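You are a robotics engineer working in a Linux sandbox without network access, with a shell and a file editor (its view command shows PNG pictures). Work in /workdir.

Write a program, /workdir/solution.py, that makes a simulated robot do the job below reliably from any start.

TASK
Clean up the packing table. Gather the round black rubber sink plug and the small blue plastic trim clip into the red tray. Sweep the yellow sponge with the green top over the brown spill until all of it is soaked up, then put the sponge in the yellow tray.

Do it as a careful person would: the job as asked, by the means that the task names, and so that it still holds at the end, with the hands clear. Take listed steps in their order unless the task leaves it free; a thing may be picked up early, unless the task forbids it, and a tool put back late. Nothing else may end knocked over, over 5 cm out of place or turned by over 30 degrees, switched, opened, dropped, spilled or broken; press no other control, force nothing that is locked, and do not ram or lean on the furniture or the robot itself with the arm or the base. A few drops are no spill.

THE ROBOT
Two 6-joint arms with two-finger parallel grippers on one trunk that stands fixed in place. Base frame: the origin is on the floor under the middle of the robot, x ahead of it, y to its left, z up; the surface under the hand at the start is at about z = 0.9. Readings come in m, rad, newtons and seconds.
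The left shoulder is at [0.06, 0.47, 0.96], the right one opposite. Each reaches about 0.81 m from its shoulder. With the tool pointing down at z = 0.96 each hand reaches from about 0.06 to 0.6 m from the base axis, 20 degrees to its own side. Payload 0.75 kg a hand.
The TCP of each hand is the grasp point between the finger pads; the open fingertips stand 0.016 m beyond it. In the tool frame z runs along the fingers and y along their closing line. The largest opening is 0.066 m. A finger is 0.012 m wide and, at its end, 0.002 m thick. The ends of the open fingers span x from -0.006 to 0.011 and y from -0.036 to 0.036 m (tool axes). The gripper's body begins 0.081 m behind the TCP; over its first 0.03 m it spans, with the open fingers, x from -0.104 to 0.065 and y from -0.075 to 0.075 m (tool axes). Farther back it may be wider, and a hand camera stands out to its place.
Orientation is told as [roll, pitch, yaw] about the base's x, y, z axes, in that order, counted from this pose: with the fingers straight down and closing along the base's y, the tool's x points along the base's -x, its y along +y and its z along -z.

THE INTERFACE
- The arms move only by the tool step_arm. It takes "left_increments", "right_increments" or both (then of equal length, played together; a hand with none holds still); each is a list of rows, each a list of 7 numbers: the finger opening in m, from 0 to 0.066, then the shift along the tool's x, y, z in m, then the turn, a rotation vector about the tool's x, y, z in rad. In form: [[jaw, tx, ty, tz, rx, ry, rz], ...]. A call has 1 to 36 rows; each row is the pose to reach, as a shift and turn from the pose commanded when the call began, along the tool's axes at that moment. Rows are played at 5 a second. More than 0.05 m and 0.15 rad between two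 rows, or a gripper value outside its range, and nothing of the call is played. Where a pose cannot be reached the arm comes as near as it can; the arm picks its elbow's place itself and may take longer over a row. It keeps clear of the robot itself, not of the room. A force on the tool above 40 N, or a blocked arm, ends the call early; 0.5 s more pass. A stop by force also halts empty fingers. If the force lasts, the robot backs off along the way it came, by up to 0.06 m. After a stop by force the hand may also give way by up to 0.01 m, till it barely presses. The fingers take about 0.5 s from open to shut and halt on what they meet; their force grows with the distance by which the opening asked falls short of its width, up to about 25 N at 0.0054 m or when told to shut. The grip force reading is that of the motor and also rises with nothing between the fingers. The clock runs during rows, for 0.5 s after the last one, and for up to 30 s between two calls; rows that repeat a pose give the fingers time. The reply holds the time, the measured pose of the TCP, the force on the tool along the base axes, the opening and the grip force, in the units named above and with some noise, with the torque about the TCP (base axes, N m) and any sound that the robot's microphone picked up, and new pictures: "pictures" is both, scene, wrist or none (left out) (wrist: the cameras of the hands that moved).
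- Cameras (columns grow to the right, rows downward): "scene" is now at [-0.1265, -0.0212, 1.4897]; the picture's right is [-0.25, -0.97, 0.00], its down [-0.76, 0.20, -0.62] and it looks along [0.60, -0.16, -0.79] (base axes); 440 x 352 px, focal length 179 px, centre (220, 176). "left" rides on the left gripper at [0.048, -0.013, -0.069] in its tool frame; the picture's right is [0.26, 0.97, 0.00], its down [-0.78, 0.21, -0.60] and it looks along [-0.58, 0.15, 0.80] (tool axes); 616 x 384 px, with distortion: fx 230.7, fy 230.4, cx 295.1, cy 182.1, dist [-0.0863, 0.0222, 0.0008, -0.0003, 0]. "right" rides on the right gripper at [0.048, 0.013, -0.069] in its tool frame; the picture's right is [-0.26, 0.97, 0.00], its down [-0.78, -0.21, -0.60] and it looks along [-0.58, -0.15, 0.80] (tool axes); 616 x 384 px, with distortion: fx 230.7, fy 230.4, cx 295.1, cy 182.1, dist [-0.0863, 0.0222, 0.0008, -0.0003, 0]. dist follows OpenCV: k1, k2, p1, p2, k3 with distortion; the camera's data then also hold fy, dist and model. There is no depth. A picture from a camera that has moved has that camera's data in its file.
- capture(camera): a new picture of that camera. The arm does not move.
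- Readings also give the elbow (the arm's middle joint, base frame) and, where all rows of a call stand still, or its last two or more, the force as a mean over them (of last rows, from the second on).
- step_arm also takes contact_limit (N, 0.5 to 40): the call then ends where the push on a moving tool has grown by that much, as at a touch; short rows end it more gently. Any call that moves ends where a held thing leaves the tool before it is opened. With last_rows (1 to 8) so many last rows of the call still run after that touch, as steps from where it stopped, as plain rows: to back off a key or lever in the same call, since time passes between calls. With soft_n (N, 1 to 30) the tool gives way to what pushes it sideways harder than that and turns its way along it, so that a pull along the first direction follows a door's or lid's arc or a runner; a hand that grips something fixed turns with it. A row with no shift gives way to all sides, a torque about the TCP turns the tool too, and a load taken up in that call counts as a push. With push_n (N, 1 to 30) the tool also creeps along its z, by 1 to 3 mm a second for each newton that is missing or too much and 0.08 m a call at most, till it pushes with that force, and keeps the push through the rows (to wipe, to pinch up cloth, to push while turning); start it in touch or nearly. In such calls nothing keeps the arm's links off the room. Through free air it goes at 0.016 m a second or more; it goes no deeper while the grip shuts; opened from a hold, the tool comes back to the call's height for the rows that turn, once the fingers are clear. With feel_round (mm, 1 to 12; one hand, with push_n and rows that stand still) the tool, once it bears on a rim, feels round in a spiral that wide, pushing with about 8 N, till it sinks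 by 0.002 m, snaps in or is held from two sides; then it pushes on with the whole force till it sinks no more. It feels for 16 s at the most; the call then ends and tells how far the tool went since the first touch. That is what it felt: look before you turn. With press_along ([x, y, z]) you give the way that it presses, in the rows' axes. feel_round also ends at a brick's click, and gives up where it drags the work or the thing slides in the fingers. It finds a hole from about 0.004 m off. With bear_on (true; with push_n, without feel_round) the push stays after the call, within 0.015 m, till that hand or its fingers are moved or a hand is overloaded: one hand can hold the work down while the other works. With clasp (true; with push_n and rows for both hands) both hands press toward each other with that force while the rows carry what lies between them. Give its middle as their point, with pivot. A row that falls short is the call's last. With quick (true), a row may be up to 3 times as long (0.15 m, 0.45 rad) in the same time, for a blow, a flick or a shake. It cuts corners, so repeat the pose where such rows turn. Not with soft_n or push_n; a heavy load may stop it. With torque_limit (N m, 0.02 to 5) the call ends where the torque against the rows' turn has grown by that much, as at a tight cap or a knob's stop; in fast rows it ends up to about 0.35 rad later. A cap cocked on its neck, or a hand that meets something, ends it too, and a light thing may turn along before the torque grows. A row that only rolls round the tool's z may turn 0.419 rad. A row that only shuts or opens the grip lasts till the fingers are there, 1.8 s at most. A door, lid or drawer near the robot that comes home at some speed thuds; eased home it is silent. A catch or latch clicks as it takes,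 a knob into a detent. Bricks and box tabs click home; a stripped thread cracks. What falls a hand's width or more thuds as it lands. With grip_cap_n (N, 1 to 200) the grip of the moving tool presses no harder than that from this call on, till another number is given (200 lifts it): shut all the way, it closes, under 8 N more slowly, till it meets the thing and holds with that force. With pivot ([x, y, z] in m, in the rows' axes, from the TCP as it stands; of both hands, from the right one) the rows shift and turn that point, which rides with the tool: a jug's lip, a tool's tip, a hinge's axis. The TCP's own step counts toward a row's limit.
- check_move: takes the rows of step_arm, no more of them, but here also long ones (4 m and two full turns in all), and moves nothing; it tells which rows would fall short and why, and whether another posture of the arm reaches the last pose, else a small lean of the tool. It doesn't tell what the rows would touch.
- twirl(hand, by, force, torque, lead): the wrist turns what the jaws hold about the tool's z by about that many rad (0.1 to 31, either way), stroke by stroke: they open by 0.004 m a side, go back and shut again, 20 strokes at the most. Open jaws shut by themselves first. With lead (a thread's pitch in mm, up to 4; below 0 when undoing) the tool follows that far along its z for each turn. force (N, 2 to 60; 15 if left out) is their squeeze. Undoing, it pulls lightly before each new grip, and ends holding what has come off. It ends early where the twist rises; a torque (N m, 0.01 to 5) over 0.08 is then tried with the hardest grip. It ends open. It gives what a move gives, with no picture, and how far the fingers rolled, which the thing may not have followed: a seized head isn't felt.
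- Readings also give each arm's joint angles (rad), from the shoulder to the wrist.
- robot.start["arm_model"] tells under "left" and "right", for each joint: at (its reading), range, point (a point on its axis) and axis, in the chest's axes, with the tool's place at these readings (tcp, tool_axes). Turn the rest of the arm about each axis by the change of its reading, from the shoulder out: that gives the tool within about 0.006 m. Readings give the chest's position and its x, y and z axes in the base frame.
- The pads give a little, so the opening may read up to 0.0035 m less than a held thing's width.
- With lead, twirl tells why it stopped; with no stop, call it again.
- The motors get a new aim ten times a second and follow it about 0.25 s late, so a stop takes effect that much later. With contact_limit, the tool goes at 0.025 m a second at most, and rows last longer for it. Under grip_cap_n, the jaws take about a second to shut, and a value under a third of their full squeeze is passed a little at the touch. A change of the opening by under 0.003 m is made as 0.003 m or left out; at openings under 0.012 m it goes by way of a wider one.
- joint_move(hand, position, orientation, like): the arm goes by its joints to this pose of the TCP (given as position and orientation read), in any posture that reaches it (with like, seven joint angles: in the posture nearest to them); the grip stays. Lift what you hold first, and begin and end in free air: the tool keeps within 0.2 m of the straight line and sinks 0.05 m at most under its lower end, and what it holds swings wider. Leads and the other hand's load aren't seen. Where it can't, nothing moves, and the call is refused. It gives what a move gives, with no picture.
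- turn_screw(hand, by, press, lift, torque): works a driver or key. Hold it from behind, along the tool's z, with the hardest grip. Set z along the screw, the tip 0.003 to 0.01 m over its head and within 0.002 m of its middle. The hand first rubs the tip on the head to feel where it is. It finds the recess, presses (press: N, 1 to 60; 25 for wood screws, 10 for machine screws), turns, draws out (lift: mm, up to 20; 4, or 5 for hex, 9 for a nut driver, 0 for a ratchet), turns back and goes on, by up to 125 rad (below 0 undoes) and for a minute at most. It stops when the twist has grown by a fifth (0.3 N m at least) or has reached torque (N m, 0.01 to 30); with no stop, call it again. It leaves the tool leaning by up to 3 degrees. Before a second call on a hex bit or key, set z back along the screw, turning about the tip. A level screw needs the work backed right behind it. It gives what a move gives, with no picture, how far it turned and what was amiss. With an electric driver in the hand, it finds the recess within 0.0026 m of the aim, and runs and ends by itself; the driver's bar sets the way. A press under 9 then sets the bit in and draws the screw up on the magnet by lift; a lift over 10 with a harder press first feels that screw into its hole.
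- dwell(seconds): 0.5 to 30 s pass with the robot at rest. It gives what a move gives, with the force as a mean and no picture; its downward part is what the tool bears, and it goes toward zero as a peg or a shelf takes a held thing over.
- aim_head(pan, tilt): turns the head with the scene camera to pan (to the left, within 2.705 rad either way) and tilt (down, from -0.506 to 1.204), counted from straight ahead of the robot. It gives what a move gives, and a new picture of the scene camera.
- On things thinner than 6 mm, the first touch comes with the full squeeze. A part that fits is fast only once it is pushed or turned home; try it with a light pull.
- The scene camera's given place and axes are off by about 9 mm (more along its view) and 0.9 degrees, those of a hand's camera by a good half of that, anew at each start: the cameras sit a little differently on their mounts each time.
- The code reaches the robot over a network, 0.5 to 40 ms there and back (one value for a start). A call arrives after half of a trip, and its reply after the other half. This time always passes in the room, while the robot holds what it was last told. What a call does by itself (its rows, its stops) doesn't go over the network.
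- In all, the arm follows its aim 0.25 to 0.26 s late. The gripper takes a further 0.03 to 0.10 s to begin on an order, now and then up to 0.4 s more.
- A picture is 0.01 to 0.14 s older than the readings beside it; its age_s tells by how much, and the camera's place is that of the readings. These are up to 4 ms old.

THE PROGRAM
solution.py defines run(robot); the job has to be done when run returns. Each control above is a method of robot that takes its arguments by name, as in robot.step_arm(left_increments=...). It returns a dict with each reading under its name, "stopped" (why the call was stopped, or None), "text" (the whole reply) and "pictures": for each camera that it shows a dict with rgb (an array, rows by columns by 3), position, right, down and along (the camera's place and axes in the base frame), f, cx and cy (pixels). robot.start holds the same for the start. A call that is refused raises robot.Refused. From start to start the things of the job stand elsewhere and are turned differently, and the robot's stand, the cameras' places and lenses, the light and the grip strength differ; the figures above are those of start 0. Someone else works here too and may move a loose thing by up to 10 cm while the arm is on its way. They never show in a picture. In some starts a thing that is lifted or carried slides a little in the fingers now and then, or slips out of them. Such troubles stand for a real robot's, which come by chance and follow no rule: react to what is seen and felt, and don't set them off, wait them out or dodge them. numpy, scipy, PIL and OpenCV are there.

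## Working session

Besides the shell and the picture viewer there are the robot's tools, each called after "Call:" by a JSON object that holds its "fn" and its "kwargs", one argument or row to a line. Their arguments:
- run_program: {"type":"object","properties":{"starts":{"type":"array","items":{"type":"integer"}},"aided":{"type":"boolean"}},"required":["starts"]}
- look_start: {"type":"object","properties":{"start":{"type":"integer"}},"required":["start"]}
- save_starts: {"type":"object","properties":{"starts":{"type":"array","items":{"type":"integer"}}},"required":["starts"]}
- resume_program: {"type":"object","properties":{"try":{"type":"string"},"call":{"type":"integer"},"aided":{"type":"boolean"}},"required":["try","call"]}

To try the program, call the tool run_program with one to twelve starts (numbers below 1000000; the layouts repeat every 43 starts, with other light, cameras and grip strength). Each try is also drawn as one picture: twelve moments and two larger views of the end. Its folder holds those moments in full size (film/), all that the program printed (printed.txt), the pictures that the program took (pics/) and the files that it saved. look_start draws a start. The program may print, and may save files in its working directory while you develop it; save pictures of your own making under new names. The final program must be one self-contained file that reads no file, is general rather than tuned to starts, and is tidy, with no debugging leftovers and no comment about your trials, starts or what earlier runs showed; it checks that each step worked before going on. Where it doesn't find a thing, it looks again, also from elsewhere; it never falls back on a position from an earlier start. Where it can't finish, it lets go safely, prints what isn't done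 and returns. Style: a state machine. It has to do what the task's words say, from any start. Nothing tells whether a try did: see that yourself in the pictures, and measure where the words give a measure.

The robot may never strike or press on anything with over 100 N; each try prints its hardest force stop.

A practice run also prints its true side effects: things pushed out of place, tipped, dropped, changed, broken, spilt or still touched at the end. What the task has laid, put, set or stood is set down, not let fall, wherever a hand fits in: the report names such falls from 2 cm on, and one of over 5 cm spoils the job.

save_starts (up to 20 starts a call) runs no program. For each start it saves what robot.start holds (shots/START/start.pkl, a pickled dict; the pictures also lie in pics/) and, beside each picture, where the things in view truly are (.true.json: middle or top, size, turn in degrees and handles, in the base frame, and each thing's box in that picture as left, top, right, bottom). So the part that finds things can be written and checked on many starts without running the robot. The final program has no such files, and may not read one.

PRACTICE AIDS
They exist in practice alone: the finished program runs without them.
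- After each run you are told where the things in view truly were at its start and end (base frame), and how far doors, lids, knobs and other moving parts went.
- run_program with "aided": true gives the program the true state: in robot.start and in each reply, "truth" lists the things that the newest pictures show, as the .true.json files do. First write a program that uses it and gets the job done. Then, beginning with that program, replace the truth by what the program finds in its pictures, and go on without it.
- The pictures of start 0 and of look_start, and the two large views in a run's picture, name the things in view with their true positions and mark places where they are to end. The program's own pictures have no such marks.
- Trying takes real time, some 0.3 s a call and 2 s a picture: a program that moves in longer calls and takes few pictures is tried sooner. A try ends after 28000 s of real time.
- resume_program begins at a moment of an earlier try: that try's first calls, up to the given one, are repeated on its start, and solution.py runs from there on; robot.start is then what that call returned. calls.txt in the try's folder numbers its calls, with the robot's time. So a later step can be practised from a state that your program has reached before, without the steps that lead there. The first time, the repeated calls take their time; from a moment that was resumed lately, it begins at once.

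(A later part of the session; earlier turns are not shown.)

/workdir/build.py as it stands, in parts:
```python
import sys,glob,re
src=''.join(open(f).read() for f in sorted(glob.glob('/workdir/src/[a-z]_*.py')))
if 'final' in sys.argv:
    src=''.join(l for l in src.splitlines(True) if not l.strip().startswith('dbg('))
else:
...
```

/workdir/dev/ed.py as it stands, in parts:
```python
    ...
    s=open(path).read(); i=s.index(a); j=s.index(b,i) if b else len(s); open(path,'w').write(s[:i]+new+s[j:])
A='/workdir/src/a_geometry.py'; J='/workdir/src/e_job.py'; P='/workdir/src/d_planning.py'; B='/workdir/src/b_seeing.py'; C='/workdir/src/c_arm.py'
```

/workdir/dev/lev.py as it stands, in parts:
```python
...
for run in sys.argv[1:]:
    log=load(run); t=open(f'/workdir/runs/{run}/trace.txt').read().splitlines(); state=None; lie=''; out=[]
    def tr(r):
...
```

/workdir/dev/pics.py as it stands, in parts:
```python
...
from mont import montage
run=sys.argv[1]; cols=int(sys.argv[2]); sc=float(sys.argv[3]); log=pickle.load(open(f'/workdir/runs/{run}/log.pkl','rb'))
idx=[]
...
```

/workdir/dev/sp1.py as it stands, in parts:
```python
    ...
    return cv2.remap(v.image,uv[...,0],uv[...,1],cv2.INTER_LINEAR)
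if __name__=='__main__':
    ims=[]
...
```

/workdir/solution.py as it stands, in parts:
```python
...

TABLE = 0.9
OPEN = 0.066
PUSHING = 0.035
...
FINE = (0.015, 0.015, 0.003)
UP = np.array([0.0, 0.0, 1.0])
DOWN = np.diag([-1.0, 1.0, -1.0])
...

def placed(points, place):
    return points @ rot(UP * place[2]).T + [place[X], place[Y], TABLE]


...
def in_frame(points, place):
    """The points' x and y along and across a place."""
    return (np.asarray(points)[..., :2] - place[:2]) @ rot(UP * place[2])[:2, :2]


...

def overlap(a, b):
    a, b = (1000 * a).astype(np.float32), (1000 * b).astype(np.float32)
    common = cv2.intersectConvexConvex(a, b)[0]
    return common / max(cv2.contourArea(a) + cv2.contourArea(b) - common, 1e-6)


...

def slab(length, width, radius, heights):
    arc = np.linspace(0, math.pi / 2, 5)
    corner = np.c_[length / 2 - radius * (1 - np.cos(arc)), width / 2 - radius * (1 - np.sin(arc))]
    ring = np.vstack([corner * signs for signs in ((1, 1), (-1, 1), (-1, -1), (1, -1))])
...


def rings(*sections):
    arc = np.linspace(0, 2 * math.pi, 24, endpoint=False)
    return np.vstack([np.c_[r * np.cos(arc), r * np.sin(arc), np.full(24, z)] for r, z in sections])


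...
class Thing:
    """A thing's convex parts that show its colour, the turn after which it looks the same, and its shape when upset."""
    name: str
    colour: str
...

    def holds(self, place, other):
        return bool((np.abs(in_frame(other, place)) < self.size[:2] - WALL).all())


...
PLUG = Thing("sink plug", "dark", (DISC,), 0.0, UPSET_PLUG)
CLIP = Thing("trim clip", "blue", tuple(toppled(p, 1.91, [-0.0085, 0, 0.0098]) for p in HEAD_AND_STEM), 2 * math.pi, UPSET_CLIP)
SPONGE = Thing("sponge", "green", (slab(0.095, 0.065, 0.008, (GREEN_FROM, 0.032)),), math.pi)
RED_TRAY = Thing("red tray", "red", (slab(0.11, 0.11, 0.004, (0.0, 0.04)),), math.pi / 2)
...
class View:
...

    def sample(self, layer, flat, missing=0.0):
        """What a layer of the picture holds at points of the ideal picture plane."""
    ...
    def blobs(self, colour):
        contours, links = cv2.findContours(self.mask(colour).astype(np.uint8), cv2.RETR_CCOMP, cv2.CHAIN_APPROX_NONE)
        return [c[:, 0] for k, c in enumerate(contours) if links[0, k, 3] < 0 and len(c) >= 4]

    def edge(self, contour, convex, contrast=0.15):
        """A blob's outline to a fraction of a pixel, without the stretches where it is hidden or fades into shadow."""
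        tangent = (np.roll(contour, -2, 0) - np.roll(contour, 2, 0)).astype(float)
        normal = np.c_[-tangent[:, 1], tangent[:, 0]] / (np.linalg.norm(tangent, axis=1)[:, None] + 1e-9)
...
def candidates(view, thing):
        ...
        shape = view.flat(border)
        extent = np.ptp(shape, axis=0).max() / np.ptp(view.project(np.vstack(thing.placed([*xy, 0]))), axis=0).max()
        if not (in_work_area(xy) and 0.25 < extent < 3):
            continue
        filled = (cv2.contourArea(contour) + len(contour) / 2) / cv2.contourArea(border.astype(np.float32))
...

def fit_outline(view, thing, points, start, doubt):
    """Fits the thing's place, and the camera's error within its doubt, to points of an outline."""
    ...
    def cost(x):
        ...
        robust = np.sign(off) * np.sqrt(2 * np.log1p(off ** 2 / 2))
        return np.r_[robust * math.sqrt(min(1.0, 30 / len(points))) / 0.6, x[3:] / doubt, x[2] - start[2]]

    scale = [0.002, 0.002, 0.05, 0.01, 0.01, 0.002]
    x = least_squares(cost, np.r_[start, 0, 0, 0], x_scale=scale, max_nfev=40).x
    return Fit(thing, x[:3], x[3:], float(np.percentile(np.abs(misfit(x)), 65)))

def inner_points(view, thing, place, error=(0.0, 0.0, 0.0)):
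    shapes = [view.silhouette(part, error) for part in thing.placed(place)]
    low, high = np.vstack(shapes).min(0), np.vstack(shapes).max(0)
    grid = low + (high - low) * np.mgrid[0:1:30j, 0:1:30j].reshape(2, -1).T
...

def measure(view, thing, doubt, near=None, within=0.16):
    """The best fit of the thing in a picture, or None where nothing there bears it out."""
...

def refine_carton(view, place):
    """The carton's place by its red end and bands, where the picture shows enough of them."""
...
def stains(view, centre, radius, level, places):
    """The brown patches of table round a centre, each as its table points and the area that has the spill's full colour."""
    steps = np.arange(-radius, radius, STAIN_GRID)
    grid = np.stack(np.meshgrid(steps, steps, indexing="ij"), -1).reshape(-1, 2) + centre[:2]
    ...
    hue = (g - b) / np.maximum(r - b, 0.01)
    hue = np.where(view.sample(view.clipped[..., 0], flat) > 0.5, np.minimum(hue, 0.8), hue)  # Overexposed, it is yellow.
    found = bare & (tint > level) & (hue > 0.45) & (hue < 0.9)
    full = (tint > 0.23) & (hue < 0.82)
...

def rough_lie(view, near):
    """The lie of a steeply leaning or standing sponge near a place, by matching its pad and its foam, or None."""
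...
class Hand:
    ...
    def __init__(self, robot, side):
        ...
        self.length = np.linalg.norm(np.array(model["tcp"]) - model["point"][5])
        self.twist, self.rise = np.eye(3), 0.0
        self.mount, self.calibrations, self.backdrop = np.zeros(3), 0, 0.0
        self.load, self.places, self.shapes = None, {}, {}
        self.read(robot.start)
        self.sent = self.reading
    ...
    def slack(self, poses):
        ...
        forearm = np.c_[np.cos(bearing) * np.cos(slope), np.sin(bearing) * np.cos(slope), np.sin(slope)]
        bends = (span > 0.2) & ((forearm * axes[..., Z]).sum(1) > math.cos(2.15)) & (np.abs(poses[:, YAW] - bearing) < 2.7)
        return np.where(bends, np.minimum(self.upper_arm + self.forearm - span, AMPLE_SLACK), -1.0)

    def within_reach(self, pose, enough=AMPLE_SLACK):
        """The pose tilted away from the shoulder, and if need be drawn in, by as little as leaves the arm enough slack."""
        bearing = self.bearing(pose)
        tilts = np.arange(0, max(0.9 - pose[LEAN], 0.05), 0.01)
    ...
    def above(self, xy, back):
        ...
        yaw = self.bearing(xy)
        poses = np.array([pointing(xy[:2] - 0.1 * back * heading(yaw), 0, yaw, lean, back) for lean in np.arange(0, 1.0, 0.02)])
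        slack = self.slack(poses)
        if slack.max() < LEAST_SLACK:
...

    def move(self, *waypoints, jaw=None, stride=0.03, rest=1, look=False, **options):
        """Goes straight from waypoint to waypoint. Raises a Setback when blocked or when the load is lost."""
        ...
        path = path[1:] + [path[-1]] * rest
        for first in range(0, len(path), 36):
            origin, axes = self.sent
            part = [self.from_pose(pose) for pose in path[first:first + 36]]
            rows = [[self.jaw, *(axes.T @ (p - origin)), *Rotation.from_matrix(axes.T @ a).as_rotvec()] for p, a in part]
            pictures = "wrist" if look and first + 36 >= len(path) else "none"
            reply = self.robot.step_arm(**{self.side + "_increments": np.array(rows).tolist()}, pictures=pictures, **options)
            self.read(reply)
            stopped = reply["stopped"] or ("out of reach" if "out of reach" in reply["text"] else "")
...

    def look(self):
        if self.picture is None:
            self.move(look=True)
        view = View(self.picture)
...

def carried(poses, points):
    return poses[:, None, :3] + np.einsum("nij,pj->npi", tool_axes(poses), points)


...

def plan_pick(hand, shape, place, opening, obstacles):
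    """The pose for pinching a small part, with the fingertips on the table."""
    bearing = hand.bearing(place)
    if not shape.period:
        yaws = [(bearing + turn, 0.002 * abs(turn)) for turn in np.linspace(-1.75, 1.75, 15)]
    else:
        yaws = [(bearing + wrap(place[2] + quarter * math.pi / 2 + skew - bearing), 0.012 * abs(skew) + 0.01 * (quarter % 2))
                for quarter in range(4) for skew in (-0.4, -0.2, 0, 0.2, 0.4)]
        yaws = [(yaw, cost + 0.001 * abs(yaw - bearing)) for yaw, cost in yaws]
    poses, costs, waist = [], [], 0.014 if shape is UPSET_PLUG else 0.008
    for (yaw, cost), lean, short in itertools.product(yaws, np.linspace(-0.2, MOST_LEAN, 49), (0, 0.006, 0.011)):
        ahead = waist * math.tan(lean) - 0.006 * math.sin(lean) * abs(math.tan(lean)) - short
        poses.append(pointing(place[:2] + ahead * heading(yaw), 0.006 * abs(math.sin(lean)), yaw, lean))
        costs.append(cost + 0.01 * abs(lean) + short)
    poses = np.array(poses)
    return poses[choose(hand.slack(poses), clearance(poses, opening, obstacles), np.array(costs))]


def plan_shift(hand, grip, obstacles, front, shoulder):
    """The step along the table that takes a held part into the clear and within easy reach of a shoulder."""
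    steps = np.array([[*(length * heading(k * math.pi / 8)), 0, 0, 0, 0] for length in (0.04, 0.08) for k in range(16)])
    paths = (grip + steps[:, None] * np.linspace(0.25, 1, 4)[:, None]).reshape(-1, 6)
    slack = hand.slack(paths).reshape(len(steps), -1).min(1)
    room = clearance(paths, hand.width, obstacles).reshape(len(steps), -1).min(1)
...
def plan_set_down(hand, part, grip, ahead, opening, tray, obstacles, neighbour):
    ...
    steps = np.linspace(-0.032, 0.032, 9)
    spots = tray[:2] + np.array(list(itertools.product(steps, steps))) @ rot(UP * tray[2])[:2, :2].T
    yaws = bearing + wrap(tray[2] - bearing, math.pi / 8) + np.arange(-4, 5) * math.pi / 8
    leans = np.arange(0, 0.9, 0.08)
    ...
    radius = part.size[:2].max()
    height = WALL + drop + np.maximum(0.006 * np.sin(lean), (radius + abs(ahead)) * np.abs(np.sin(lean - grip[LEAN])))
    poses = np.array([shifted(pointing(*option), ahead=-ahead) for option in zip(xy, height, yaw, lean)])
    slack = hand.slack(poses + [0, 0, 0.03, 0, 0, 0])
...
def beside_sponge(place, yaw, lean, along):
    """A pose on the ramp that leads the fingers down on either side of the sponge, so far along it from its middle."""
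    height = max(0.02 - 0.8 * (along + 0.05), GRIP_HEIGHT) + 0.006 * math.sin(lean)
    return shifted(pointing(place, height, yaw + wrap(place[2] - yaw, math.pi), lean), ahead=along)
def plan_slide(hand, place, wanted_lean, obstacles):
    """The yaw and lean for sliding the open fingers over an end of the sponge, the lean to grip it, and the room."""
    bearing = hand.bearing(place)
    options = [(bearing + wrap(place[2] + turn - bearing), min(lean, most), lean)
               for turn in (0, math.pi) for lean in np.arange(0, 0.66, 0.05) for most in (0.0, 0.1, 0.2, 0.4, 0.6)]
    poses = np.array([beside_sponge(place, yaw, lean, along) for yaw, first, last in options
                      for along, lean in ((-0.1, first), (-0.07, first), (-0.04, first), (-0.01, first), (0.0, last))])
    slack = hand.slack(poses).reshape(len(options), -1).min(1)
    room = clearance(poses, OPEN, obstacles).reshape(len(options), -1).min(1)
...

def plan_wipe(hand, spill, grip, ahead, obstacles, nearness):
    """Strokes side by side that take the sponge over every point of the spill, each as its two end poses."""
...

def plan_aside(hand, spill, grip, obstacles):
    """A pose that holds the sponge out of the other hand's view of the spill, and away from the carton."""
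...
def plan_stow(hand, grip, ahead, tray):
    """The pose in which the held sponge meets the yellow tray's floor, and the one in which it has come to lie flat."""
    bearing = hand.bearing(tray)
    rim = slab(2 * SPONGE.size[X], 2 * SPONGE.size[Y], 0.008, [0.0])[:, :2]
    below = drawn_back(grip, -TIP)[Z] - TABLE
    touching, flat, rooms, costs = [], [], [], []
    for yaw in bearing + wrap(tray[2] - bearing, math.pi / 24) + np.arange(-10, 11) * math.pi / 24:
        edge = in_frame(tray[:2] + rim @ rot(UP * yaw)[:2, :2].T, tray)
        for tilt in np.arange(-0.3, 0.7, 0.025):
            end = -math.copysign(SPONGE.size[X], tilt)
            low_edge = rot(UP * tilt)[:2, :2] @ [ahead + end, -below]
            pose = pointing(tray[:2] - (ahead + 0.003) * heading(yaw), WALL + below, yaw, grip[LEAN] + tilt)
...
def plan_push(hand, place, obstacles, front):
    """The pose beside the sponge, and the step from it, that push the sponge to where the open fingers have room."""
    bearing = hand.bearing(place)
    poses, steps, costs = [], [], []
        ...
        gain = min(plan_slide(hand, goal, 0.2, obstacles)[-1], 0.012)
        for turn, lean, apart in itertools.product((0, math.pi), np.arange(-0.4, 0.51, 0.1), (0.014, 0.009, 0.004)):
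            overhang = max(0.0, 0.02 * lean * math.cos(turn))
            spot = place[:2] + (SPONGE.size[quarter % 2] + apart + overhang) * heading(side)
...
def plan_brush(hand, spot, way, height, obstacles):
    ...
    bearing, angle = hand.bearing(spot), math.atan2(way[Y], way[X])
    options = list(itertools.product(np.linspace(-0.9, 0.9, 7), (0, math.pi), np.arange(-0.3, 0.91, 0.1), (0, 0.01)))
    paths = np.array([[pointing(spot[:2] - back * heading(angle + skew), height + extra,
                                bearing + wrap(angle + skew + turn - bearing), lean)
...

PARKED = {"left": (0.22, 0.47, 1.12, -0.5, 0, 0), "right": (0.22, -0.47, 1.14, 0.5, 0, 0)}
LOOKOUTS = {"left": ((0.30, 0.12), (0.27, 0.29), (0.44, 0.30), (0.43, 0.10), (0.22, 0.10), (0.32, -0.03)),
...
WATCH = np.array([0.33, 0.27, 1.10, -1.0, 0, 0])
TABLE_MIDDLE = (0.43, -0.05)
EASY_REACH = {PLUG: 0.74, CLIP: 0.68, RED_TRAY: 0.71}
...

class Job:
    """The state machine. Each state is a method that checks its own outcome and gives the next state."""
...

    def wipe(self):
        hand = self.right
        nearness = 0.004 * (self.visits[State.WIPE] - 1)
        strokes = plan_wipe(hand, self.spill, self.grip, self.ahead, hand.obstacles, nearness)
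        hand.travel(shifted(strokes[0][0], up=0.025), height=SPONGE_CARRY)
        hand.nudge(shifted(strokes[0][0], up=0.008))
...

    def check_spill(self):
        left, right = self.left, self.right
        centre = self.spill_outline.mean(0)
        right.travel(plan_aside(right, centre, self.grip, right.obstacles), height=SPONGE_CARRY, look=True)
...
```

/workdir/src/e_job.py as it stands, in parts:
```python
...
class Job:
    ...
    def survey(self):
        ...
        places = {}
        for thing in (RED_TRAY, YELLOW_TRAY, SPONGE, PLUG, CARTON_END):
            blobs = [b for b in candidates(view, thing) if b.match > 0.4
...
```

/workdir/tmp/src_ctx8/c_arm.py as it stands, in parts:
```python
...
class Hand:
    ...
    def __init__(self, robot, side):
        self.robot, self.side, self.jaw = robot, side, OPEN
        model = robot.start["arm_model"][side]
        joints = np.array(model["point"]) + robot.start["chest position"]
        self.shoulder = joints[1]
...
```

```bash
cd /workdir; cp -r src tmp/src_ctx8b; python3 - <<'EOF'
exec(open('/workdir/dev/ed.py').read())
# ---------------- geometry
between(A,'TABLE = 0.9\n','UP = np.array','''TABLE = 0.9  # Height of the table.
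OPEN = 0.066  # Largest opening of the fingers.
PUSHING = 0.035  # Their opening for pushing the sponge.
SPONGE_SQUEEZE = 0.046  # Their opening for holding it.
TIP = 0.016  # From the TCP to the fingertips.
WALL = 0.003  # Thickness of a tray's walls and floor.
SAG = 0.03  # Allowance for the soft joints, which let the hand hang below its command.
SPONGE_CARRY = 0.07 + SAG  # Height at which the sponge is carried.
GRIP_HEIGHT = 0.012  # Height of the fingertips on the sponge's sides.
GREEN_FROM = 0.026  # Height at which its green top begins.
STAIN_GRID = 0.002  # Mesh on which the spill is mapped.
LEAST_SLACK, AMPLE_SLACK = 0.008, 0.035  # How much an arm stays short of its full length.
CALIBRATIONS = 5  # Pictures from which a hand camera's place is found.
COARSE, FINE = (0.04, 0.04, 0.005), (0.015, 0.015, 0.003)  # Doubt about a hand's tilt (x, y) and height.

''')
sub(A,'''def placed(points, place):
''','''def plane_turn(angle):
    return rot(UP * angle)[:2, :2]


def placed(points, place):
''')
sub(A,'''@ rot(UP * place[2])[:2, :2]
''','''@ plane_turn(place[2])
''')
sub(A,'''def overlap(a, b):
''','''def overlap(a, b):
    """The common area of two convex polygons as a share of their union."""
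''')
sub(A,'''def slab(length, width, radius, heights):
''','''def slab(length, width, radius, heights):
    """Points on a box with rounded corners."""
''')
sub(A,'''def rings(*sections):
''','''def rings(*sections):
    """Points on a round body, given as sections of radius and height."""
''')
sub(A,'''    """A thing's convex parts that show its colour, the turn after which it looks the same, and its shape when upset."""
''','''    """A thing's convex parts that show its colour, the turn after which it looks the same, and its upset shape."""
''')
sub(A,'''CLIP = Thing("trim clip", "blue", tuple(toppled(p, 1.91, [-0.0085, 0, 0.0098]) for p in HEAD_AND_STEM), 2 * math.pi, UPSET_CLIP)
''','''CLIP = Thing("trim clip", "blue", tuple(toppled(part, 1.91, [-0.0085, 0, 0.0098]) for part in HEAD_AND_STEM),
             2 * math.pi, UPSET_CLIP)
''')
sub(A,'''    def holds(self, place, other):
''','''    def holds(self, place, other):
        """Whether another place lies within the walls."""
''')
# ---------------- seeing
sub(B,'''    def sample(self, layer, flat, missing=0.0):''','''    def sample(self, layer, flat, missing=0.0):''')
sub(B,'''        contours, links = cv2.findContours(self.mask(colour).astype(np.uint8), cv2.RETR_CCOMP, cv2.CHAIN_APPROX_NONE)
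''','''        mask = self.mask(colour).astype(np.uint8)
        contours, links = cv2.findContours(mask, cv2.RETR_CCOMP, cv2.CHAIN_APPROX_NONE)
''')
sub(B,'''        """A blob's outline to a fraction of a pixel, without the stretches where it is hidden or fades into shadow."""
''','''        """A blob's outline to a fraction of a pixel, except where it is hidden or fades into shadow."""
''')
sub(B,'''        extent = np.ptp(shape, axis=0).max() / np.ptp(view.project(np.vstack(thing.placed([*xy, 0]))), axis=0).max()
        if not (in_work_area(xy) and 0.25 < extent < 3):
''','''        expected = view.project(np.vstack(thing.placed([*xy, 0])))
        if not (in_work_area(xy) and 0.25 < np.ptp(shape, axis=0).max() / np.ptp(expected, axis=0).max() < 3):
''')
sub(B,'''def inner_points(view, thing, place, error=(0.0, 0.0, 0.0)):
''','''def inner_points(view, thing, place, error=(0.0, 0.0, 0.0)):
    """A grid of points within the thing's silhouette."""
''')
between(B,'def measure(','def refine_carton','''def measure(view, thing, doubt, near=None):
    """The best fit of the thing in a picture, or None where nothing there bears it out."""
    blobs = [blob for blob in candidates(view, thing)
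             if blob.match > 0.12 and (near is None or distance(blob.place, near) < 0.16)]
    for blob in blobs[:3]:
        edge = view.edge(blob.contour, len(thing.parts) == 1, 0.33 if thing.colour == "dark" else 0.15)
        if len(edge) < 12:
            continue
        turns = np.arange(0, max(thing.period, 0.1), min(thing.period, math.pi) / 3 or 1.0)
        guesses = [blob.place + [0, 0, turn] for turn in turns] + ([] if near is None else [np.array(near)])
        fits = [fit_outline(view, thing, view.flat(edge), guess, doubt) for guess in guesses]
        fit = min(fits, key=lambda each: each.misfit)
        shown, belied = support(view, thing, fit)
        dbg('    fit', thing.name, fit.place, 'err', np.degrees(fit.error[:2]).round(1), round(fit.error[2], 4), 'match %.2f misfit %.2f shown %.2f belied %.2f' % (blob.match, fit.misfit, shown, belied))
        close = fit.misfit < 0.7 + 0.0005 * view.f / np.linalg.norm(view.position - [*fit.place[:2], TABLE])
        credible = (np.abs(fit.error) < 4 * np.array(doubt) + 0.01).all()
        if close and credible and shown > 0.25 + belied / 4 and belied < 0.4:
            return fit
    return thing.upset and measure(view, thing.upset, doubt, near)


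''')
sub(B,'''def fit_outline(view, thing, points, start, doubt):''','''def fit_outline(view, thing, points, guess, doubt):''')
sub(B,'''x[3:] / doubt, x[2] - start[2]]''','''x[3:] / doubt, x[2] - guess[2]]''')
sub(B,'''np.r_[start, 0, 0, 0], x_scale''','''np.r_[guess, 0, 0, 0], x_scale''')
sub(B,'''    """The brown patches of table round a centre, each as its table points and the area that has the spill's full colour."""
''','''    """The brown patches round a centre, each as its table points and the area that has the spill's full colour."""
''')
sub(B,'''    hue = np.where(view.sample(view.clipped[..., 0], flat) > 0.5, np.minimum(hue, 0.8), hue)  # Overexposed, it is yellow.
''','''    overexposed = view.sample(view.clipped[..., 0], flat) > 0.5  # There, brown looks yellow.
    hue = np.where(overexposed, np.minimum(hue, 0.8), hue)
''')
between(B,'def rough_lie(',None,'''def match_sponge(view, grid, length, width, tilt):
    """How well a sponge with this tilt along its length matches the colours at a grid of points, and its best lie."""
    flat, height = view.project(grid), SPONGE.size[Z]
    green, yellow = (view.sample(view.mask(colour), flat) > 0.5 for colour in ("green", "foam"))
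    layers = [slab(length, width, 0.008, np.array(z) - height) for z in ((GREEN_FROM, height), (0, GREEN_FROM))]
    best = 0.0, None
    if not green.any():
        return best
    for yaw in np.arange(0, 2 * math.pi, math.pi / 36):
        turn, top = rot(UP * yaw) @ rot([0, tilt, 0]), grid[green].mean(0)
        for _ in range(3):
            pad, foam = (outside(flat, view.silhouette(layer @ turn.T + top)) < 0 for layer in layers)
            pad, foam = (pad, foam & ~pad) if turn[:, Z] @ (view.position - top) > 0 else (pad & ~foam, foam)
            top = top + grid[green].mean(0) - grid[pad].mean(0) if pad.any() else top
        match = ((pad & green).sum() + (foam & yellow).sum() / 2) / ((pad | green).sum() + foam.sum() / 2)
        if match > best[0]:
            best = match, Lie(top, turn[:, Z])
    return best


def rough_lie(view, near):
    """The lie of a steeply leaning or standing sponge near a place, or None."""
    best, sides = (0.55, None), 2 * SPONGE.size[:2]
    mesh = near[:2] + 0.002 * np.mgrid[-90:91, -90:91].reshape(2, -1).T
    for (length, width), tilt in itertools.product((sides[::-1], sides), (0.0, 0.45, 0.75, math.pi / 2)):
        height = length / 2 * math.sin(tilt) + SPONGE.size[Z] * math.cos(tilt)
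        grid = np.c_[mesh, np.full(len(mesh), TABLE + height)]
        green = view.sample(view.mask("green"), view.project(grid)) > 0.5
        if green.sum() >= 50:
            grid = grid[np.abs(grid - np.median(grid[green], 0)).max(1) < 0.08]
            grid = grid[view.sample(view.hidden, view.project(grid), missing=1.0) < 0.5]
            best = max(best, match_sponge(view, grid, length, width, tilt), key=lambda each: each[0])
    dbg('    rough', best)
    return best[1]
''')
# ---------------- arm
sub(C,'''        self.twist, self.rise = np.eye(3), 0.0
        self.mount, self.calibrations, self.backdrop = np.zeros(3), 0, 0.0
        self.load, self.places, self.shapes = None, {}, {}
''','''        self.twist, self.rise = np.eye(3), 0.0  # How the hand is truly turned and raised against its readings.
        self.mount, self.calibrations = np.zeros(3), 0  # How its camera is shifted against its given place.
        self.backdrop = 0.0  # The brightest that each pixel has been: only the fingers stay dark.
        self.load, self.places, self.shapes = None, {}, {}
''')
sub(C,'''        bends = (span > 0.2) & ((forearm * axes[..., Z]).sum(1) > math.cos(2.15)) & (np.abs(poses[:, YAW] - bearing) < 2.7)
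        return np.where(bends, np.minimum(self.upper_arm + self.forearm - span, AMPLE_SLACK), -1.0)
''','''        bends = (forearm * axes[..., Z]).sum(1) > math.cos(2.15)
        rolls = np.abs(poses[:, YAW] - bearing) < 2.7
        spare = np.minimum(self.upper_arm + self.forearm - span, AMPLE_SLACK)
        return np.where(bends & rolls & (span > 0.2), spare, -1.0)
''')
sub(C,'''        """The pose tilted away from the shoulder, and if need be drawn in, by as little as leaves the arm enough slack."""
''','''        """The pose tilted away from the shoulder, and if need be drawn in, by as little as leaves enough slack."""
''')
sub(C,'''        poses = np.array([pointing(xy[:2] - 0.1 * back * heading(yaw), 0, yaw, lean, back) for lean in np.arange(0, 1.0, 0.02)])
''','''        spot = xy[:2] - 0.1 * back * heading(yaw)
        poses = np.array([pointing(spot, 0, yaw, lean, back) for lean in np.arange(0, 1.0, 0.02)])
''')
sub(C,'''            rows = [[self.jaw, *(axes.T @ (p - origin)), *Rotation.from_matrix(axes.T @ a).as_rotvec()] for p, a in part]
            pictures = "wrist" if look and first + 36 >= len(path) else "none"
            reply = self.robot.step_arm(**{self.side + "_increments": np.array(rows).tolist()}, pictures=pictures, **options)
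''','''            rows = np.array([[self.jaw, *(axes.T @ (position - origin)), *Rotation.from_matrix(axes.T @ turn).as_rotvec()]
                             for position, turn in part])
            pictures = "wrist" if look and first + MOST_ROWS >= len(path) else "none"
            reply = self.robot.step_arm(**{self.side + "_increments": rows.tolist()}, pictures=pictures, **options)
''')
sub(C,'''        for first in range(0, len(path), 36):
            origin, axes = self.sent
            part = [self.from_pose(pose) for pose in path[first:first + 36]]
''','''        for first in range(0, len(path), MOST_ROWS):
            part = [self.from_pose(pose) for pose in path[first:first + MOST_ROWS]]
''')
sub(C,'''            rows = np.array([[self.jaw, *(axes.T @ (position - origin)), *Rotation.from_matrix(axes.T @ turn).as_rotvec()]
                             for position, turn in part])
''','''            rows = [self.row(*pose) for pose in part]
''')
sub(C,'''rows.tolist()}''','''rows}''')
sub(C,'''    def move(self, *waypoints''','''    def row(self, position, axes):
        origin, frame = self.sent
        turn = Rotation.from_matrix(frame.T @ axes).as_rotvec()
        return np.r_[self.jaw, frame.T @ (position - origin), turn].tolist()

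    def move(self, *waypoints''')
sub(C,'''            false_alarm = re.search(r"row (\\d+).*held thing", stopped)
''','''            false_alarm = re.search(r"row (\\d+).*held thing", stopped)  # The load only gave in the fingers.
''')
sub(A,'''OPEN = 0.066  #''','''MOST_ROWS = 36  # Rows in one call.
OPEN = 0.066  #''')
sub(C,'''    def look(self):
''','''    def look(self):
        """The hand camera's view from where the hand is now, with the camera's place corrected."""
''')
# ---------------- planning
sub(P,'''def carried(poses, points):
''','''def carried(poses, points):
    """Where points given in the tool's axes lie in each pose."""
''')
between(P,'def plan_pick(','def plan_shift(','''def plan_pick(hand, shape, place, opening, obstacles):
    """The pose for pinching a small part, with the fingertips on the table. A long part is best taken crosswise."""
    bearing = hand.bearing(place)
    if shape.period:
        turns = [(wrap(place[2] + quarter * math.pi / 2 + skew - bearing), 0.012 * abs(skew) + 0.01 * (quarter % 2))
                 for quarter in range(4) for skew in (-0.4, -0.2, 0, 0.2, 0.4)]
    else:
        turns = [(turn, 0.001 * abs(turn)) for turn in np.linspace(-1.75, 1.75, 15)]
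    poses, costs, waist = [], [], 0.014 if shape is UPSET_PLUG else 0.008
    for (turn, cost), lean, short in itertools.product(turns, np.linspace(-0.2, 1.0, 49), (0, 0.006, 0.011)):
        yaw, height = bearing + turn, 0.006 * abs(math.sin(lean))
        ahead = (waist - height) * math.tan(lean) - short
        poses.append(pointing(place[:2] + ahead * heading(yaw), height, yaw, lean))
        costs.append(cost + 0.001 * abs(turn) + 0.01 * abs(lean) + short)
    poses = np.array(poses)
    return poses[choose(hand.slack(poses), clearance(poses, opening, obstacles), np.array(costs))]


''')
sub(P,'''    steps = np.array([[*(length * heading(k * math.pi / 8)), 0, 0, 0, 0] for length in (0.04, 0.08) for k in range(16)])
''','''    steps = np.array([[*(length * heading(k * math.pi / 8)), 0, 0, 0, 0]
                      for length in (0.04, 0.08) for k in range(16)])
''')
sub(P,'''@ rot(UP * tray[2])[:2, :2].T
''','''@ plane_turn(tray[2]).T
''')
sub(P,'''    height = WALL + drop + np.maximum(0.006 * np.sin(lean), (radius + abs(ahead)) * np.abs(np.sin(lean - grip[LEAN])))
''','''    hanging = (radius + abs(ahead)) * np.abs(np.sin(lean - grip[LEAN]))
    height = WALL + drop + np.maximum(0.006 * np.sin(lean), hanging)
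''')
sub(P,'''    """A pose on the ramp that leads the fingers down on either side of the sponge, so far along it from its middle."""
''','''    """A pose on the ramp that leads the fingers down on either side of the sponge, so far along from its middle."""
''')
sub(P,'''    """The yaw and lean for sliding the open fingers over an end of the sponge, the lean to grip it, and the room."""
''','''    """The yaw and lean for sliding the open fingers over an end of the sponge, the lean to grip, and the room."""
''')
sub(P,'''               for turn in (0, math.pi) for lean in np.arange(0, 0.66, 0.05) for most in (0.0, 0.1, 0.2, 0.4, 0.6)]
    poses = np.array([beside_sponge(place, yaw, lean, along) for yaw, first, last in options
                      for along, lean in ((-0.1, first), (-0.07, first), (-0.04, first), (-0.01, first), (0.0, last))])
''','''               for turn in (0, math.pi) for lean in np.arange(0, 0.66, 0.05) for most in (0.0, 0.1, 0.2, 0.4, 0.6)]
    poses = np.array([beside_sponge(place, yaw, first if along else last, along)
                      for yaw, first, last in options for along in (-0.1, -0.07, -0.04, -0.01, 0.0)])
''')
between(P,'def plan_wipe(','def plan_aside(','''def sponge_rim():
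    """Points round the sponge's foot, in its own axes."""
    corners = slab(*(2 * SPONGE.size[:2]), 0.008, [0.0])
    return np.vstack([corners * share for share in ([1, 1, 0], [1, 0, 0], [0, 1, 0], [0.5, 1, 0], [1, 0.5, 0])])


def free_stretch(hand, poses, ahead, obstacles, margin):
    """The first and the last index of the first run of poses in which the hand and its sponge keep clear, or None."""
    free = (hand.slack(poses) > LEAST_SLACK) & (clearance(poses, hand.width, obstacles) > margin)
    rims = np.array([placed(sponge_rim() + [ahead, 0, 0], pose[[X, Y, YAW]]) for pose in poses])
    for thing, place in obstacles.items():
        free &= thing.gap(rims, place).min(1) > margin
    if not free.any():
        return None
    first = int(np.argmax(free))
    return first, first + int(np.argmin(np.r_[free[first:], False])) - 1


def plan_wipe(hand, spill, grip, ahead, obstacles, margin):
    """Strokes side by side that take the sponge over every point of the spill, each as its two end poses."""
    centre, turns, plans, covers = spill.mean(0), np.linspace(-1.6, 1.6, 17), [], []
    half = np.array([SPONGE.size[X] - 0.004, SPONGE_SQUEEZE / 2 + 0.002])  # The part of the sponge that surely wipes.
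    for yaw in hand.bearing(centre) + turns:
        middle, points = np.r_[centre, grip[Z], yaw, grip[LEAN:]], in_frame(spill, np.r_[centre, yaw])
        low, high = points.min(0), points.max(0)
        reach = max((high[Y] - low[Y]) / 2 - 0.005, 0.015)
        alongs = np.arange(min(low[X], high[X] - 0.06), high[X] - 0.005, 0.003)
        strokes, cover = [], np.full(len(points), -1.0)
        for left in (low[Y] + high[Y]) / 2 + np.linspace(-reach, reach, 5):
            poses = np.array([shifted(middle, ahead=along - ahead, left=left) for along in alongs])
            stretch = free_stretch(hand, poses, ahead, obstacles, margin)
            if stretch:
                first, last = stretch
                strokes.append((poses[first], poses[last]))
                inside = np.c_[points[:, X] - alongs[first] + half[X], alongs[last] + half[X] - points[:, X],
                               half[Y] - np.abs(points[:, Y] - left)]
                cover = np.maximum(cover, inside.min(1))
        plans.append(strokes)
        covers.append(min(cover.min(), 0.015) + 0.001 * len(strokes))
    slack = np.array([AMPLE_SLACK * bool(strokes) for strokes in plans])
    return plans[choose(slack, np.zeros(len(plans)), 0.001 * np.abs(turns) - covers)]


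''')
sub(P,'''    """The pose in which the held sponge meets the yellow tray's floor, and the one in which it has come to lie flat."""
    bearing = hand.bearing(tray)
    rim = slab(2 * SPONGE.size[X], 2 * SPONGE.size[Y], 0.008, [0.0])[:, :2]
''','''    """The pose in which the held sponge meets the yellow tray's floor, and the one in which it lies flat there."""
    bearing = hand.bearing(tray)
''')
sub(P,'''in_frame(tray[:2] + rim @ rot(UP * yaw)[:2, :2].T, tray)''','''in_frame(placed(sponge_rim(), [*tray[:2], yaw]), tray)''')
sub(P,'''rot(UP * tilt)[:2, :2] @''','''plane_turn(tilt) @''')
sub(P,'''    """The pose beside the sponge, and the step from it, that push the sponge to where the open fingers have room."""
''','''    """The pose beside the sponge, and the step from it, that push it to where the open fingers have room."""
''')
sub(P,'''        for turn, lean, apart in itertools.product((0, math.pi), np.arange(-0.4, 0.51, 0.1), (0.014, 0.009, 0.004)):
''','''        for turn, lean, apart in itertools.product((0, math.pi), leans, (0.014, 0.009, 0.004)):
''')
sub(P,'''    bearing = hand.bearing(place)
    poses, steps, costs = [], [], []
''','''    bearing, leans = hand.bearing(place), np.arange(-0.4, 0.51, 0.1)
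    poses, steps, costs = [], [], []
''')
sub(P,'''    options = list(itertools.product(np.linspace(-0.9, 0.9, 7), (0, math.pi), np.arange(-0.3, 0.91, 0.1), (0, 0.01)))
''','''    skews, leans = np.linspace(-0.9, 0.9, 7), np.arange(-0.3, 0.91, 0.1)
    options = list(itertools.product(skews, (0, math.pi), leans, (0, 0.01)))
''')
# ---------------- job
sub(J,'''        nearness = 0.004 * (self.visits[State.WIPE] - 1)
        strokes = plan_wipe(hand, self.spill, self.grip, self.ahead, hand.obstacles, nearness)
''','''        margin = 0.005 - 0.004 * (self.visits[State.WIPE] - 1)
        strokes = plan_wipe(hand, self.spill, self.grip, self.ahead, hand.obstacles, margin)
''')
sub(J,'''    def wipe(self):
''','''    def wipe(self):
        """Sweeps to and fro with a light pressure, and each time a little closer to what stands beside the spill."""
''')
sub(J,'''    def check_spill(self):
''','''    def check_spill(self):
        """The spill counts as soaked up when the camera that mapped it sees nothing brown there any more."""
''')
between(J,'PARKED = ','class Job','''PARKED = {"left": (0.22, 0.47, 1.12, -0.5, 0, 0), "right": (0.22, -0.47, 1.14, 0.5, 0, 0)}  # Out of the head's view.
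LOOKOUTS = {"left": ((0.30, 0.12), (0.27, 0.29), (0.44, 0.30), (0.43, 0.10), (0.22, 0.10), (0.32, -0.03)),
            "right": ((0.30, -0.25), (0.43, -0.22), (0.30, -0.08), (0.22, -0.22), (0.42, -0.06))}
WATCH = np.array([0.33, 0.27, 1.10, -1.0, 0, 0])  # From here the left hand's camera overlooks the right hand's work.
MIDDLE = (0.43, -0.05)  # Of the area that both arms reach.
EASY_REACH = {PLUG: 0.74, CLIP: 0.68, RED_TRAY: 0.71}  # From the shoulder.
SIGHT = 0.86  # How far from the shoulder a hand's camera gets a close look.
ATTEMPTS = 12  # Visits to one state before a goal is given up.


''')
s=open(J).read().replace('TABLE_MIDDLE','MIDDLE'); open(J,'w').write(s)
EOF
python3 build.py final; awk 'length>120{print FILENAME":"FNR": "length}' solution.py; python3 -m pyflakes solution.py 2>&1 | head; python3 -m pycodestyle --max-line-length=120 solution.py 2>&1 | head
```

```text
1522 lines
python3.13: No module named pyflakes
python3.13: No module named pycodestyle
```

```bash
cd /workdir; cat > dev/lint.py <<'EOF'
import ast,builtins,re,collections,symtable
src=open('/workdir/solution.py').read(); tree=ast.parse(src)
loads=collections.Counter(n.id for n in ast.walk(tree) if isinstance(n,ast.Name) and isinstance(n.ctx,ast.Load))
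attrs=collections.Counter(n.attr for n in ast.walk(tree) if isinstance(n,ast.Attribute) and isinstance(n.ctx,ast.Load))
top=set()
for n in tree.body:
    if isinstance(n,(ast.FunctionDef,ast.ClassDef)): top.add(n.name)
    elif isinstance(n,ast.Assign): top|={m.id for t in n.targets for m in ast.walk(t) if isinstance(m,ast.Name)}
    elif isinstance(n,(ast.Import,ast.ImportFrom)): top|={(a.asname or a.name).split('.')[0] for a in n.names}
print('unused top',[t for t in top if not loads[t]])
states={m.lower() for m in re.findall(r'(\w+) = auto',src)}
for c in tree.body:
    if isinstance(c,ast.ClassDef):
        print(c.name,'unused methods',[m.name for m in c.body if isinstance(m,ast.FunctionDef) and not attrs[m.name] and m.name not in states and m.name!='__init__'])
print('stored never read',{n.attr for n in ast.walk(tree) if isinstance(n,ast.Attribute) and isinstance(n.ctx,ast.Store) and not attrs[n.attr]})
def walk(t):
    for s in t.get_symbols():
        if s.is_global() and s.is_referenced() and s.get_name() not in top and not hasattr(builtins,s.get_name()): print('undefined',t.get_name(),s.get_name())
    for c in t.get_children(): walk(c)
walk(symtable.symtable(src,'s','exec'))
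for f in ast.walk(tree):
    if isinstance(f,ast.FunctionDef):
        ld={n.id for n in ast.walk(f) if isinstance(n,ast.Name) and isinstance(n.ctx,ast.Load)}
        st={n.id for n in ast.walk(f) if isinstance(n,ast.Name) and isinstance(n.ctx,ast.Store)}|{a.arg for a in f.args.args}
        if st-ld-{'_','self'}: print('unused local',f.name,st-ld-{'_','self'})
EOF
python3 dev/lint.py; grep -l "rough Lie" runs/*/trace.txt | head; grep -n "dbg\|start\b" solution.py | grep -v "robot.start" | cut -c1-150
```

```text
unused top ['run']
Thing unused methods []
View unused methods []
Blob unused methods []
Fit unused methods []
Lie unused methods []
Setback unused methods []
Hand unused methods []
State unused methods []
Job unused methods []
stored never read set()
runs/040_start45/trace.txt
runs/040_start47/trace.txt
runs/040_start48/trace.txt
runs/040_start51/trace.txt
runs/040_start57/trace.txt
runs/040_start59/trace.txt
630:        start, end = (shifted(pose, up=max(0.0, TABLE + height - pose[Z])) for pose in (self.aim, goal))
631:        count = 2 + int(distance(start, end) / 0.06 + abs(end[YAW] - start[YAW]) / 0.5)
632:        route = [self.within_reach(pose) for pose in np.linspace(start, end, count)]
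658:        """Comes down at the start of a path and follows it slowly, pushing along what lies in the way."""
1358:        start, step = plan_push(hand, place, hand.obstacles, self.front)
1359:        hand.travel(pointing(place, 0, start[YAW], start[LEAN], back=0.12), look=True)
1360:        start[:2] += hand.confirm(SPONGE, within=0.02)[:2] - place[:2]
1361:        hand.travel(shifted(start, up=0.075), height=0.1, jaw=PUSHING)
1362:        if hand.lower(start, beyond=0.0) > 0.012:
1418:        for start, end in strokes:
1419:            hand.move(shifted(start, up=-press))
1420:            for goal in (end, start):
```

```bash
cd /workdir; cat > tmp/cmp.py <<'EOF'
import sys,glob,pickle,re,time,numpy as np
def mod(d):
    ns={'dbg':lambda *a:None,'__name__':'__main__'}
    for f in sorted(glob.glob(d+'/[a-z]_*.py')): exec(compile(open(f).read(),f,'exec'),ns)
    return ns
old,new=mod('/workdir/tmp/src_ctx8b'),mod('/workdir/src')
for run in ['040_start45','040_start47','040_start48','040_start51']:
    L=pickle.load(open(f'/workdir/runs/{run}/log.pkl','rb')); last=None
    for line in open(f'/workdir/runs/{run}/trace.txt'):
        m=re.match(r'  #(\d+)',line)
        if m: last=int(m[1])
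        if 'rough Lie' in line:
            top=np.array(re.search(r'top=array\(\[(.*?)\]',line)[1].split(','),float)
            pic=L[last][2]['pictures']['right']
            a,b=(m['rough_lie'](m['View'](pic),top*[1,1,0]) for m in (old,new))
            print(run,last,a,b,sep='\n  '); break
# wipe plans on recorded spills
for run in ['062_start286','062_start71','061_start26','061_start29','061_start30','061_start27']:
    L=pickle.load(open(f'/workdir/runs/{run}/log.pkl','rb')); tr=open(f'/workdir/runs/{run}/trace.txt').read()
    tr=tr[:tr.index('STATE WIPE')]
    num=lambda s:np.array(s.split(),float)
    sp=re.findall(r'spill right \[(.*?)\] \[(.*?)\]',tr)[-1]; c,ext=num(sp[0]),num(sp[1])
    g=np.mgrid[-1:1:35j,-1:1:35j].reshape(2,-1).T; spill=c+g[np.linalg.norm(g,axis=1)<=1]*ext/2
    red=num(re.findall(r'see red tray +\[(.*?)\]',tr)[-1]); yel=num(re.findall(r'see yellow tray +\[(.*?)\]',tr)[-2])
    for m,arg in ((old,0.0),(new,0.005)):
        h=m['Hand'].__new__(m['Hand']); st=L[0][2]; model=st['arm_model']['right']; j=np.array(model['point'])+st['chest position']
        h.shoulder=j[1]; h.upper_arm=np.linalg.norm(j[3]-j[1]); h.forearm=np.linalg.norm(j[5]-j[3]); h.length=np.linalg.norm(np.array(model['tcp'])-model['point'][5]); h.twist=np.eye(3); h.rise=0; h.width=0.0566
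        out=[]; m['dbg']=lambda *a:out.append(a)
        t=time.time(); s=m['plan_wipe'](h,spill,np.array([0,0,0.929,0,0.35,0]),0.007,{m['RED_TRAY']:red,m['YELLOW_TRAY']:yel},arg)
        print(run,len(s),'yaw %.2f'%s[0][0][3],out[-1],[round(m['distance'](*k)*1000) for k in s],'%.2fs'%(time.time()-t))
EOF
python3 tmp/cmp.py
```

```text
040_start45
  29
  Lie(top=array([ 0.58205685, -0.26825931,  0.94947517]), normal=array([-0.24948598, -0.35630291,  0.9004471 ]))
  Lie(top=array([ 0.58205685, -0.26825931,  0.94947517]), normal=array([-0.24948598, -0.35630291,  0.9004471 ]))
040_start47
  29
  Lie(top=array([ 0.51796898, -0.25299577,  0.94947517]), normal=array([-0.11257736, -0.42014444,  0.9004471 ]))
  Lie(top=array([ 0.51796898, -0.25299577,  0.94947517]), normal=array([-0.11257736, -0.42014444,  0.9004471 ]))
040_start48
  32
  Lie(top=array([ 0.39643447, -0.15676011,  0.9325    ]), normal=array([-8.66025404e-01,  5.00000000e-01,  6.12323400e-17]))
  Lie(top=array([ 0.39643447, -0.15676011,  0.9325    ]), normal=array([-8.66025404e-01,  5.00000000e-01,  6.12323400e-17]))
040_start51
  70
  Lie(top=array([ 0.56819215, -0.23578103,  0.9325    ]), normal=array([-8.71557427e-02, -9.96194698e-01,  6.12323400e-17]))
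  Lie(top=array([ 0.56819215, -0.23578103,  0.9325    ]), normal=array([-8.71557427e-02, -9.96194698e-01,  6.12323400e-17]))
062_start286 5 yaw -0.06 ('    choose: slack 0.0350 room 0.0000 cost -0.0194',) [57, 57, 57, 57, 30] 0.13s
062_start286 5 yaw 0.94 ('    choose: slack 0.0350 room 0.0000 cost -0.0196',) [63, 54, 42, 42, 42] 0.22s
062_start71 5 yaw 1.14 ('    choose: slack 0.0350 room 0.0000 cost -0.0194',) [57, 48, 51, 45, 45] 0.13s
062_start71 5 yaw 0.94 ('    choose: slack 0.0350 room 0.0000 cost -0.0179',) [63, 48, 42, 45, 45] 0.22s
061_start26 5 yaw 0.98 ('    choose: slack 0.0350 room 0.0000 cost -0.0200',) [66, 66, 66, 60, 66] 0.13s
061_start26 5 yaw 0.98 ('    choose: slack 0.0350 room 0.0000 cost -0.0200',) [66, 66, 66, 63, 63] 0.22s
061_start29 5 yaw 0.84 ('    choose: slack 0.0350 room 0.0000 cost -0.0200',) [63, 63, 63, 63, 60] 0.12s
061_start29 5 yaw 0.84 ('    choose: slack 0.0350 room 0.0000 cost -0.0200',) [63, 63, 63, 63, 57] 0.21s
061_start30 5 yaw 0.84 ('    choose: slack 0.0350 room 0.0000 cost -0.0200',) [63, 63, 63, 57, 51] 0.13s
061_start30 5 yaw 0.84 ('    choose: slack 0.0350 room 0.0000 cost -0.0200',) [63, 63, 57, 54, 48] 0.24s
061_start27 5 yaw 0.84 ('    choose: slack 0.0350 room 0.0000 cost -0.0200',) [63, 63, 63, 63, 63] 0.14s
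061_start27 5 yaw 0.84 ('    choose: slack 0.0350 room 0.0000 cost -0.0200',) [63, 63, 63, 63, 57] 0.24s
```

```bash
cd /workdir; python3 build.py final; cp solution.py tmp/final_v1.py; cat > dev/checks2.py <<'EOF'
import sys,glob,json,re,numpy as np
from PIL import Image,ImageDraw
tiles=[]
for d in sorted((d for r in sys.argv[1].split(',') for d in glob.glob(f'/workdir/runs/{r}_start*')),key=lambda d:int(d.split('start')[-1])):
    pics=sorted(glob.glob(d+'/pics/*.png')); name=lambda p:p.split('/')[-1][:-4]
    pos=lambda p:np.array(json.load(open(p[:-3]+'json'))['position'])
    lefts=[p for p in pics if 'left' in name(p)]; pair=None
    for s in [p for p in pics if 'scene' in name(p)][2:]:
        nxt=[p for p in pics if p>s][:2]
        if len(nxt)==2 and 'left' in name(nxt[0]) and 'right' in name(nxt[1]):
            same=[p for p in lefts if p>nxt[1] and np.linalg.norm(pos(p)-pos(nxt[0]))<0.04]
            if same: pair=(nxt[0],same[-1])
    if not pair: print('no pair',d); continue
    for p,t in zip(pair,('before','after')):
        im=Image.open(p).convert('RGB').crop((130,0,470,230)).resize((204,138)); ImageDraw.Draw(im).text((2,2),d.split('start')[-1]+' '+t,fill=(255,0,255)); tiles.append(im)
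cols=6; out=Image.new('RGB',(204*cols,138*-(-len(tiles)//cols)))
for i,t in enumerate(tiles): out.paste(t,(204*(i%cols),138*(i//cols)))
out.save('/workdir/tmp/a.png')
EOF
```

```text
1522 lines
```

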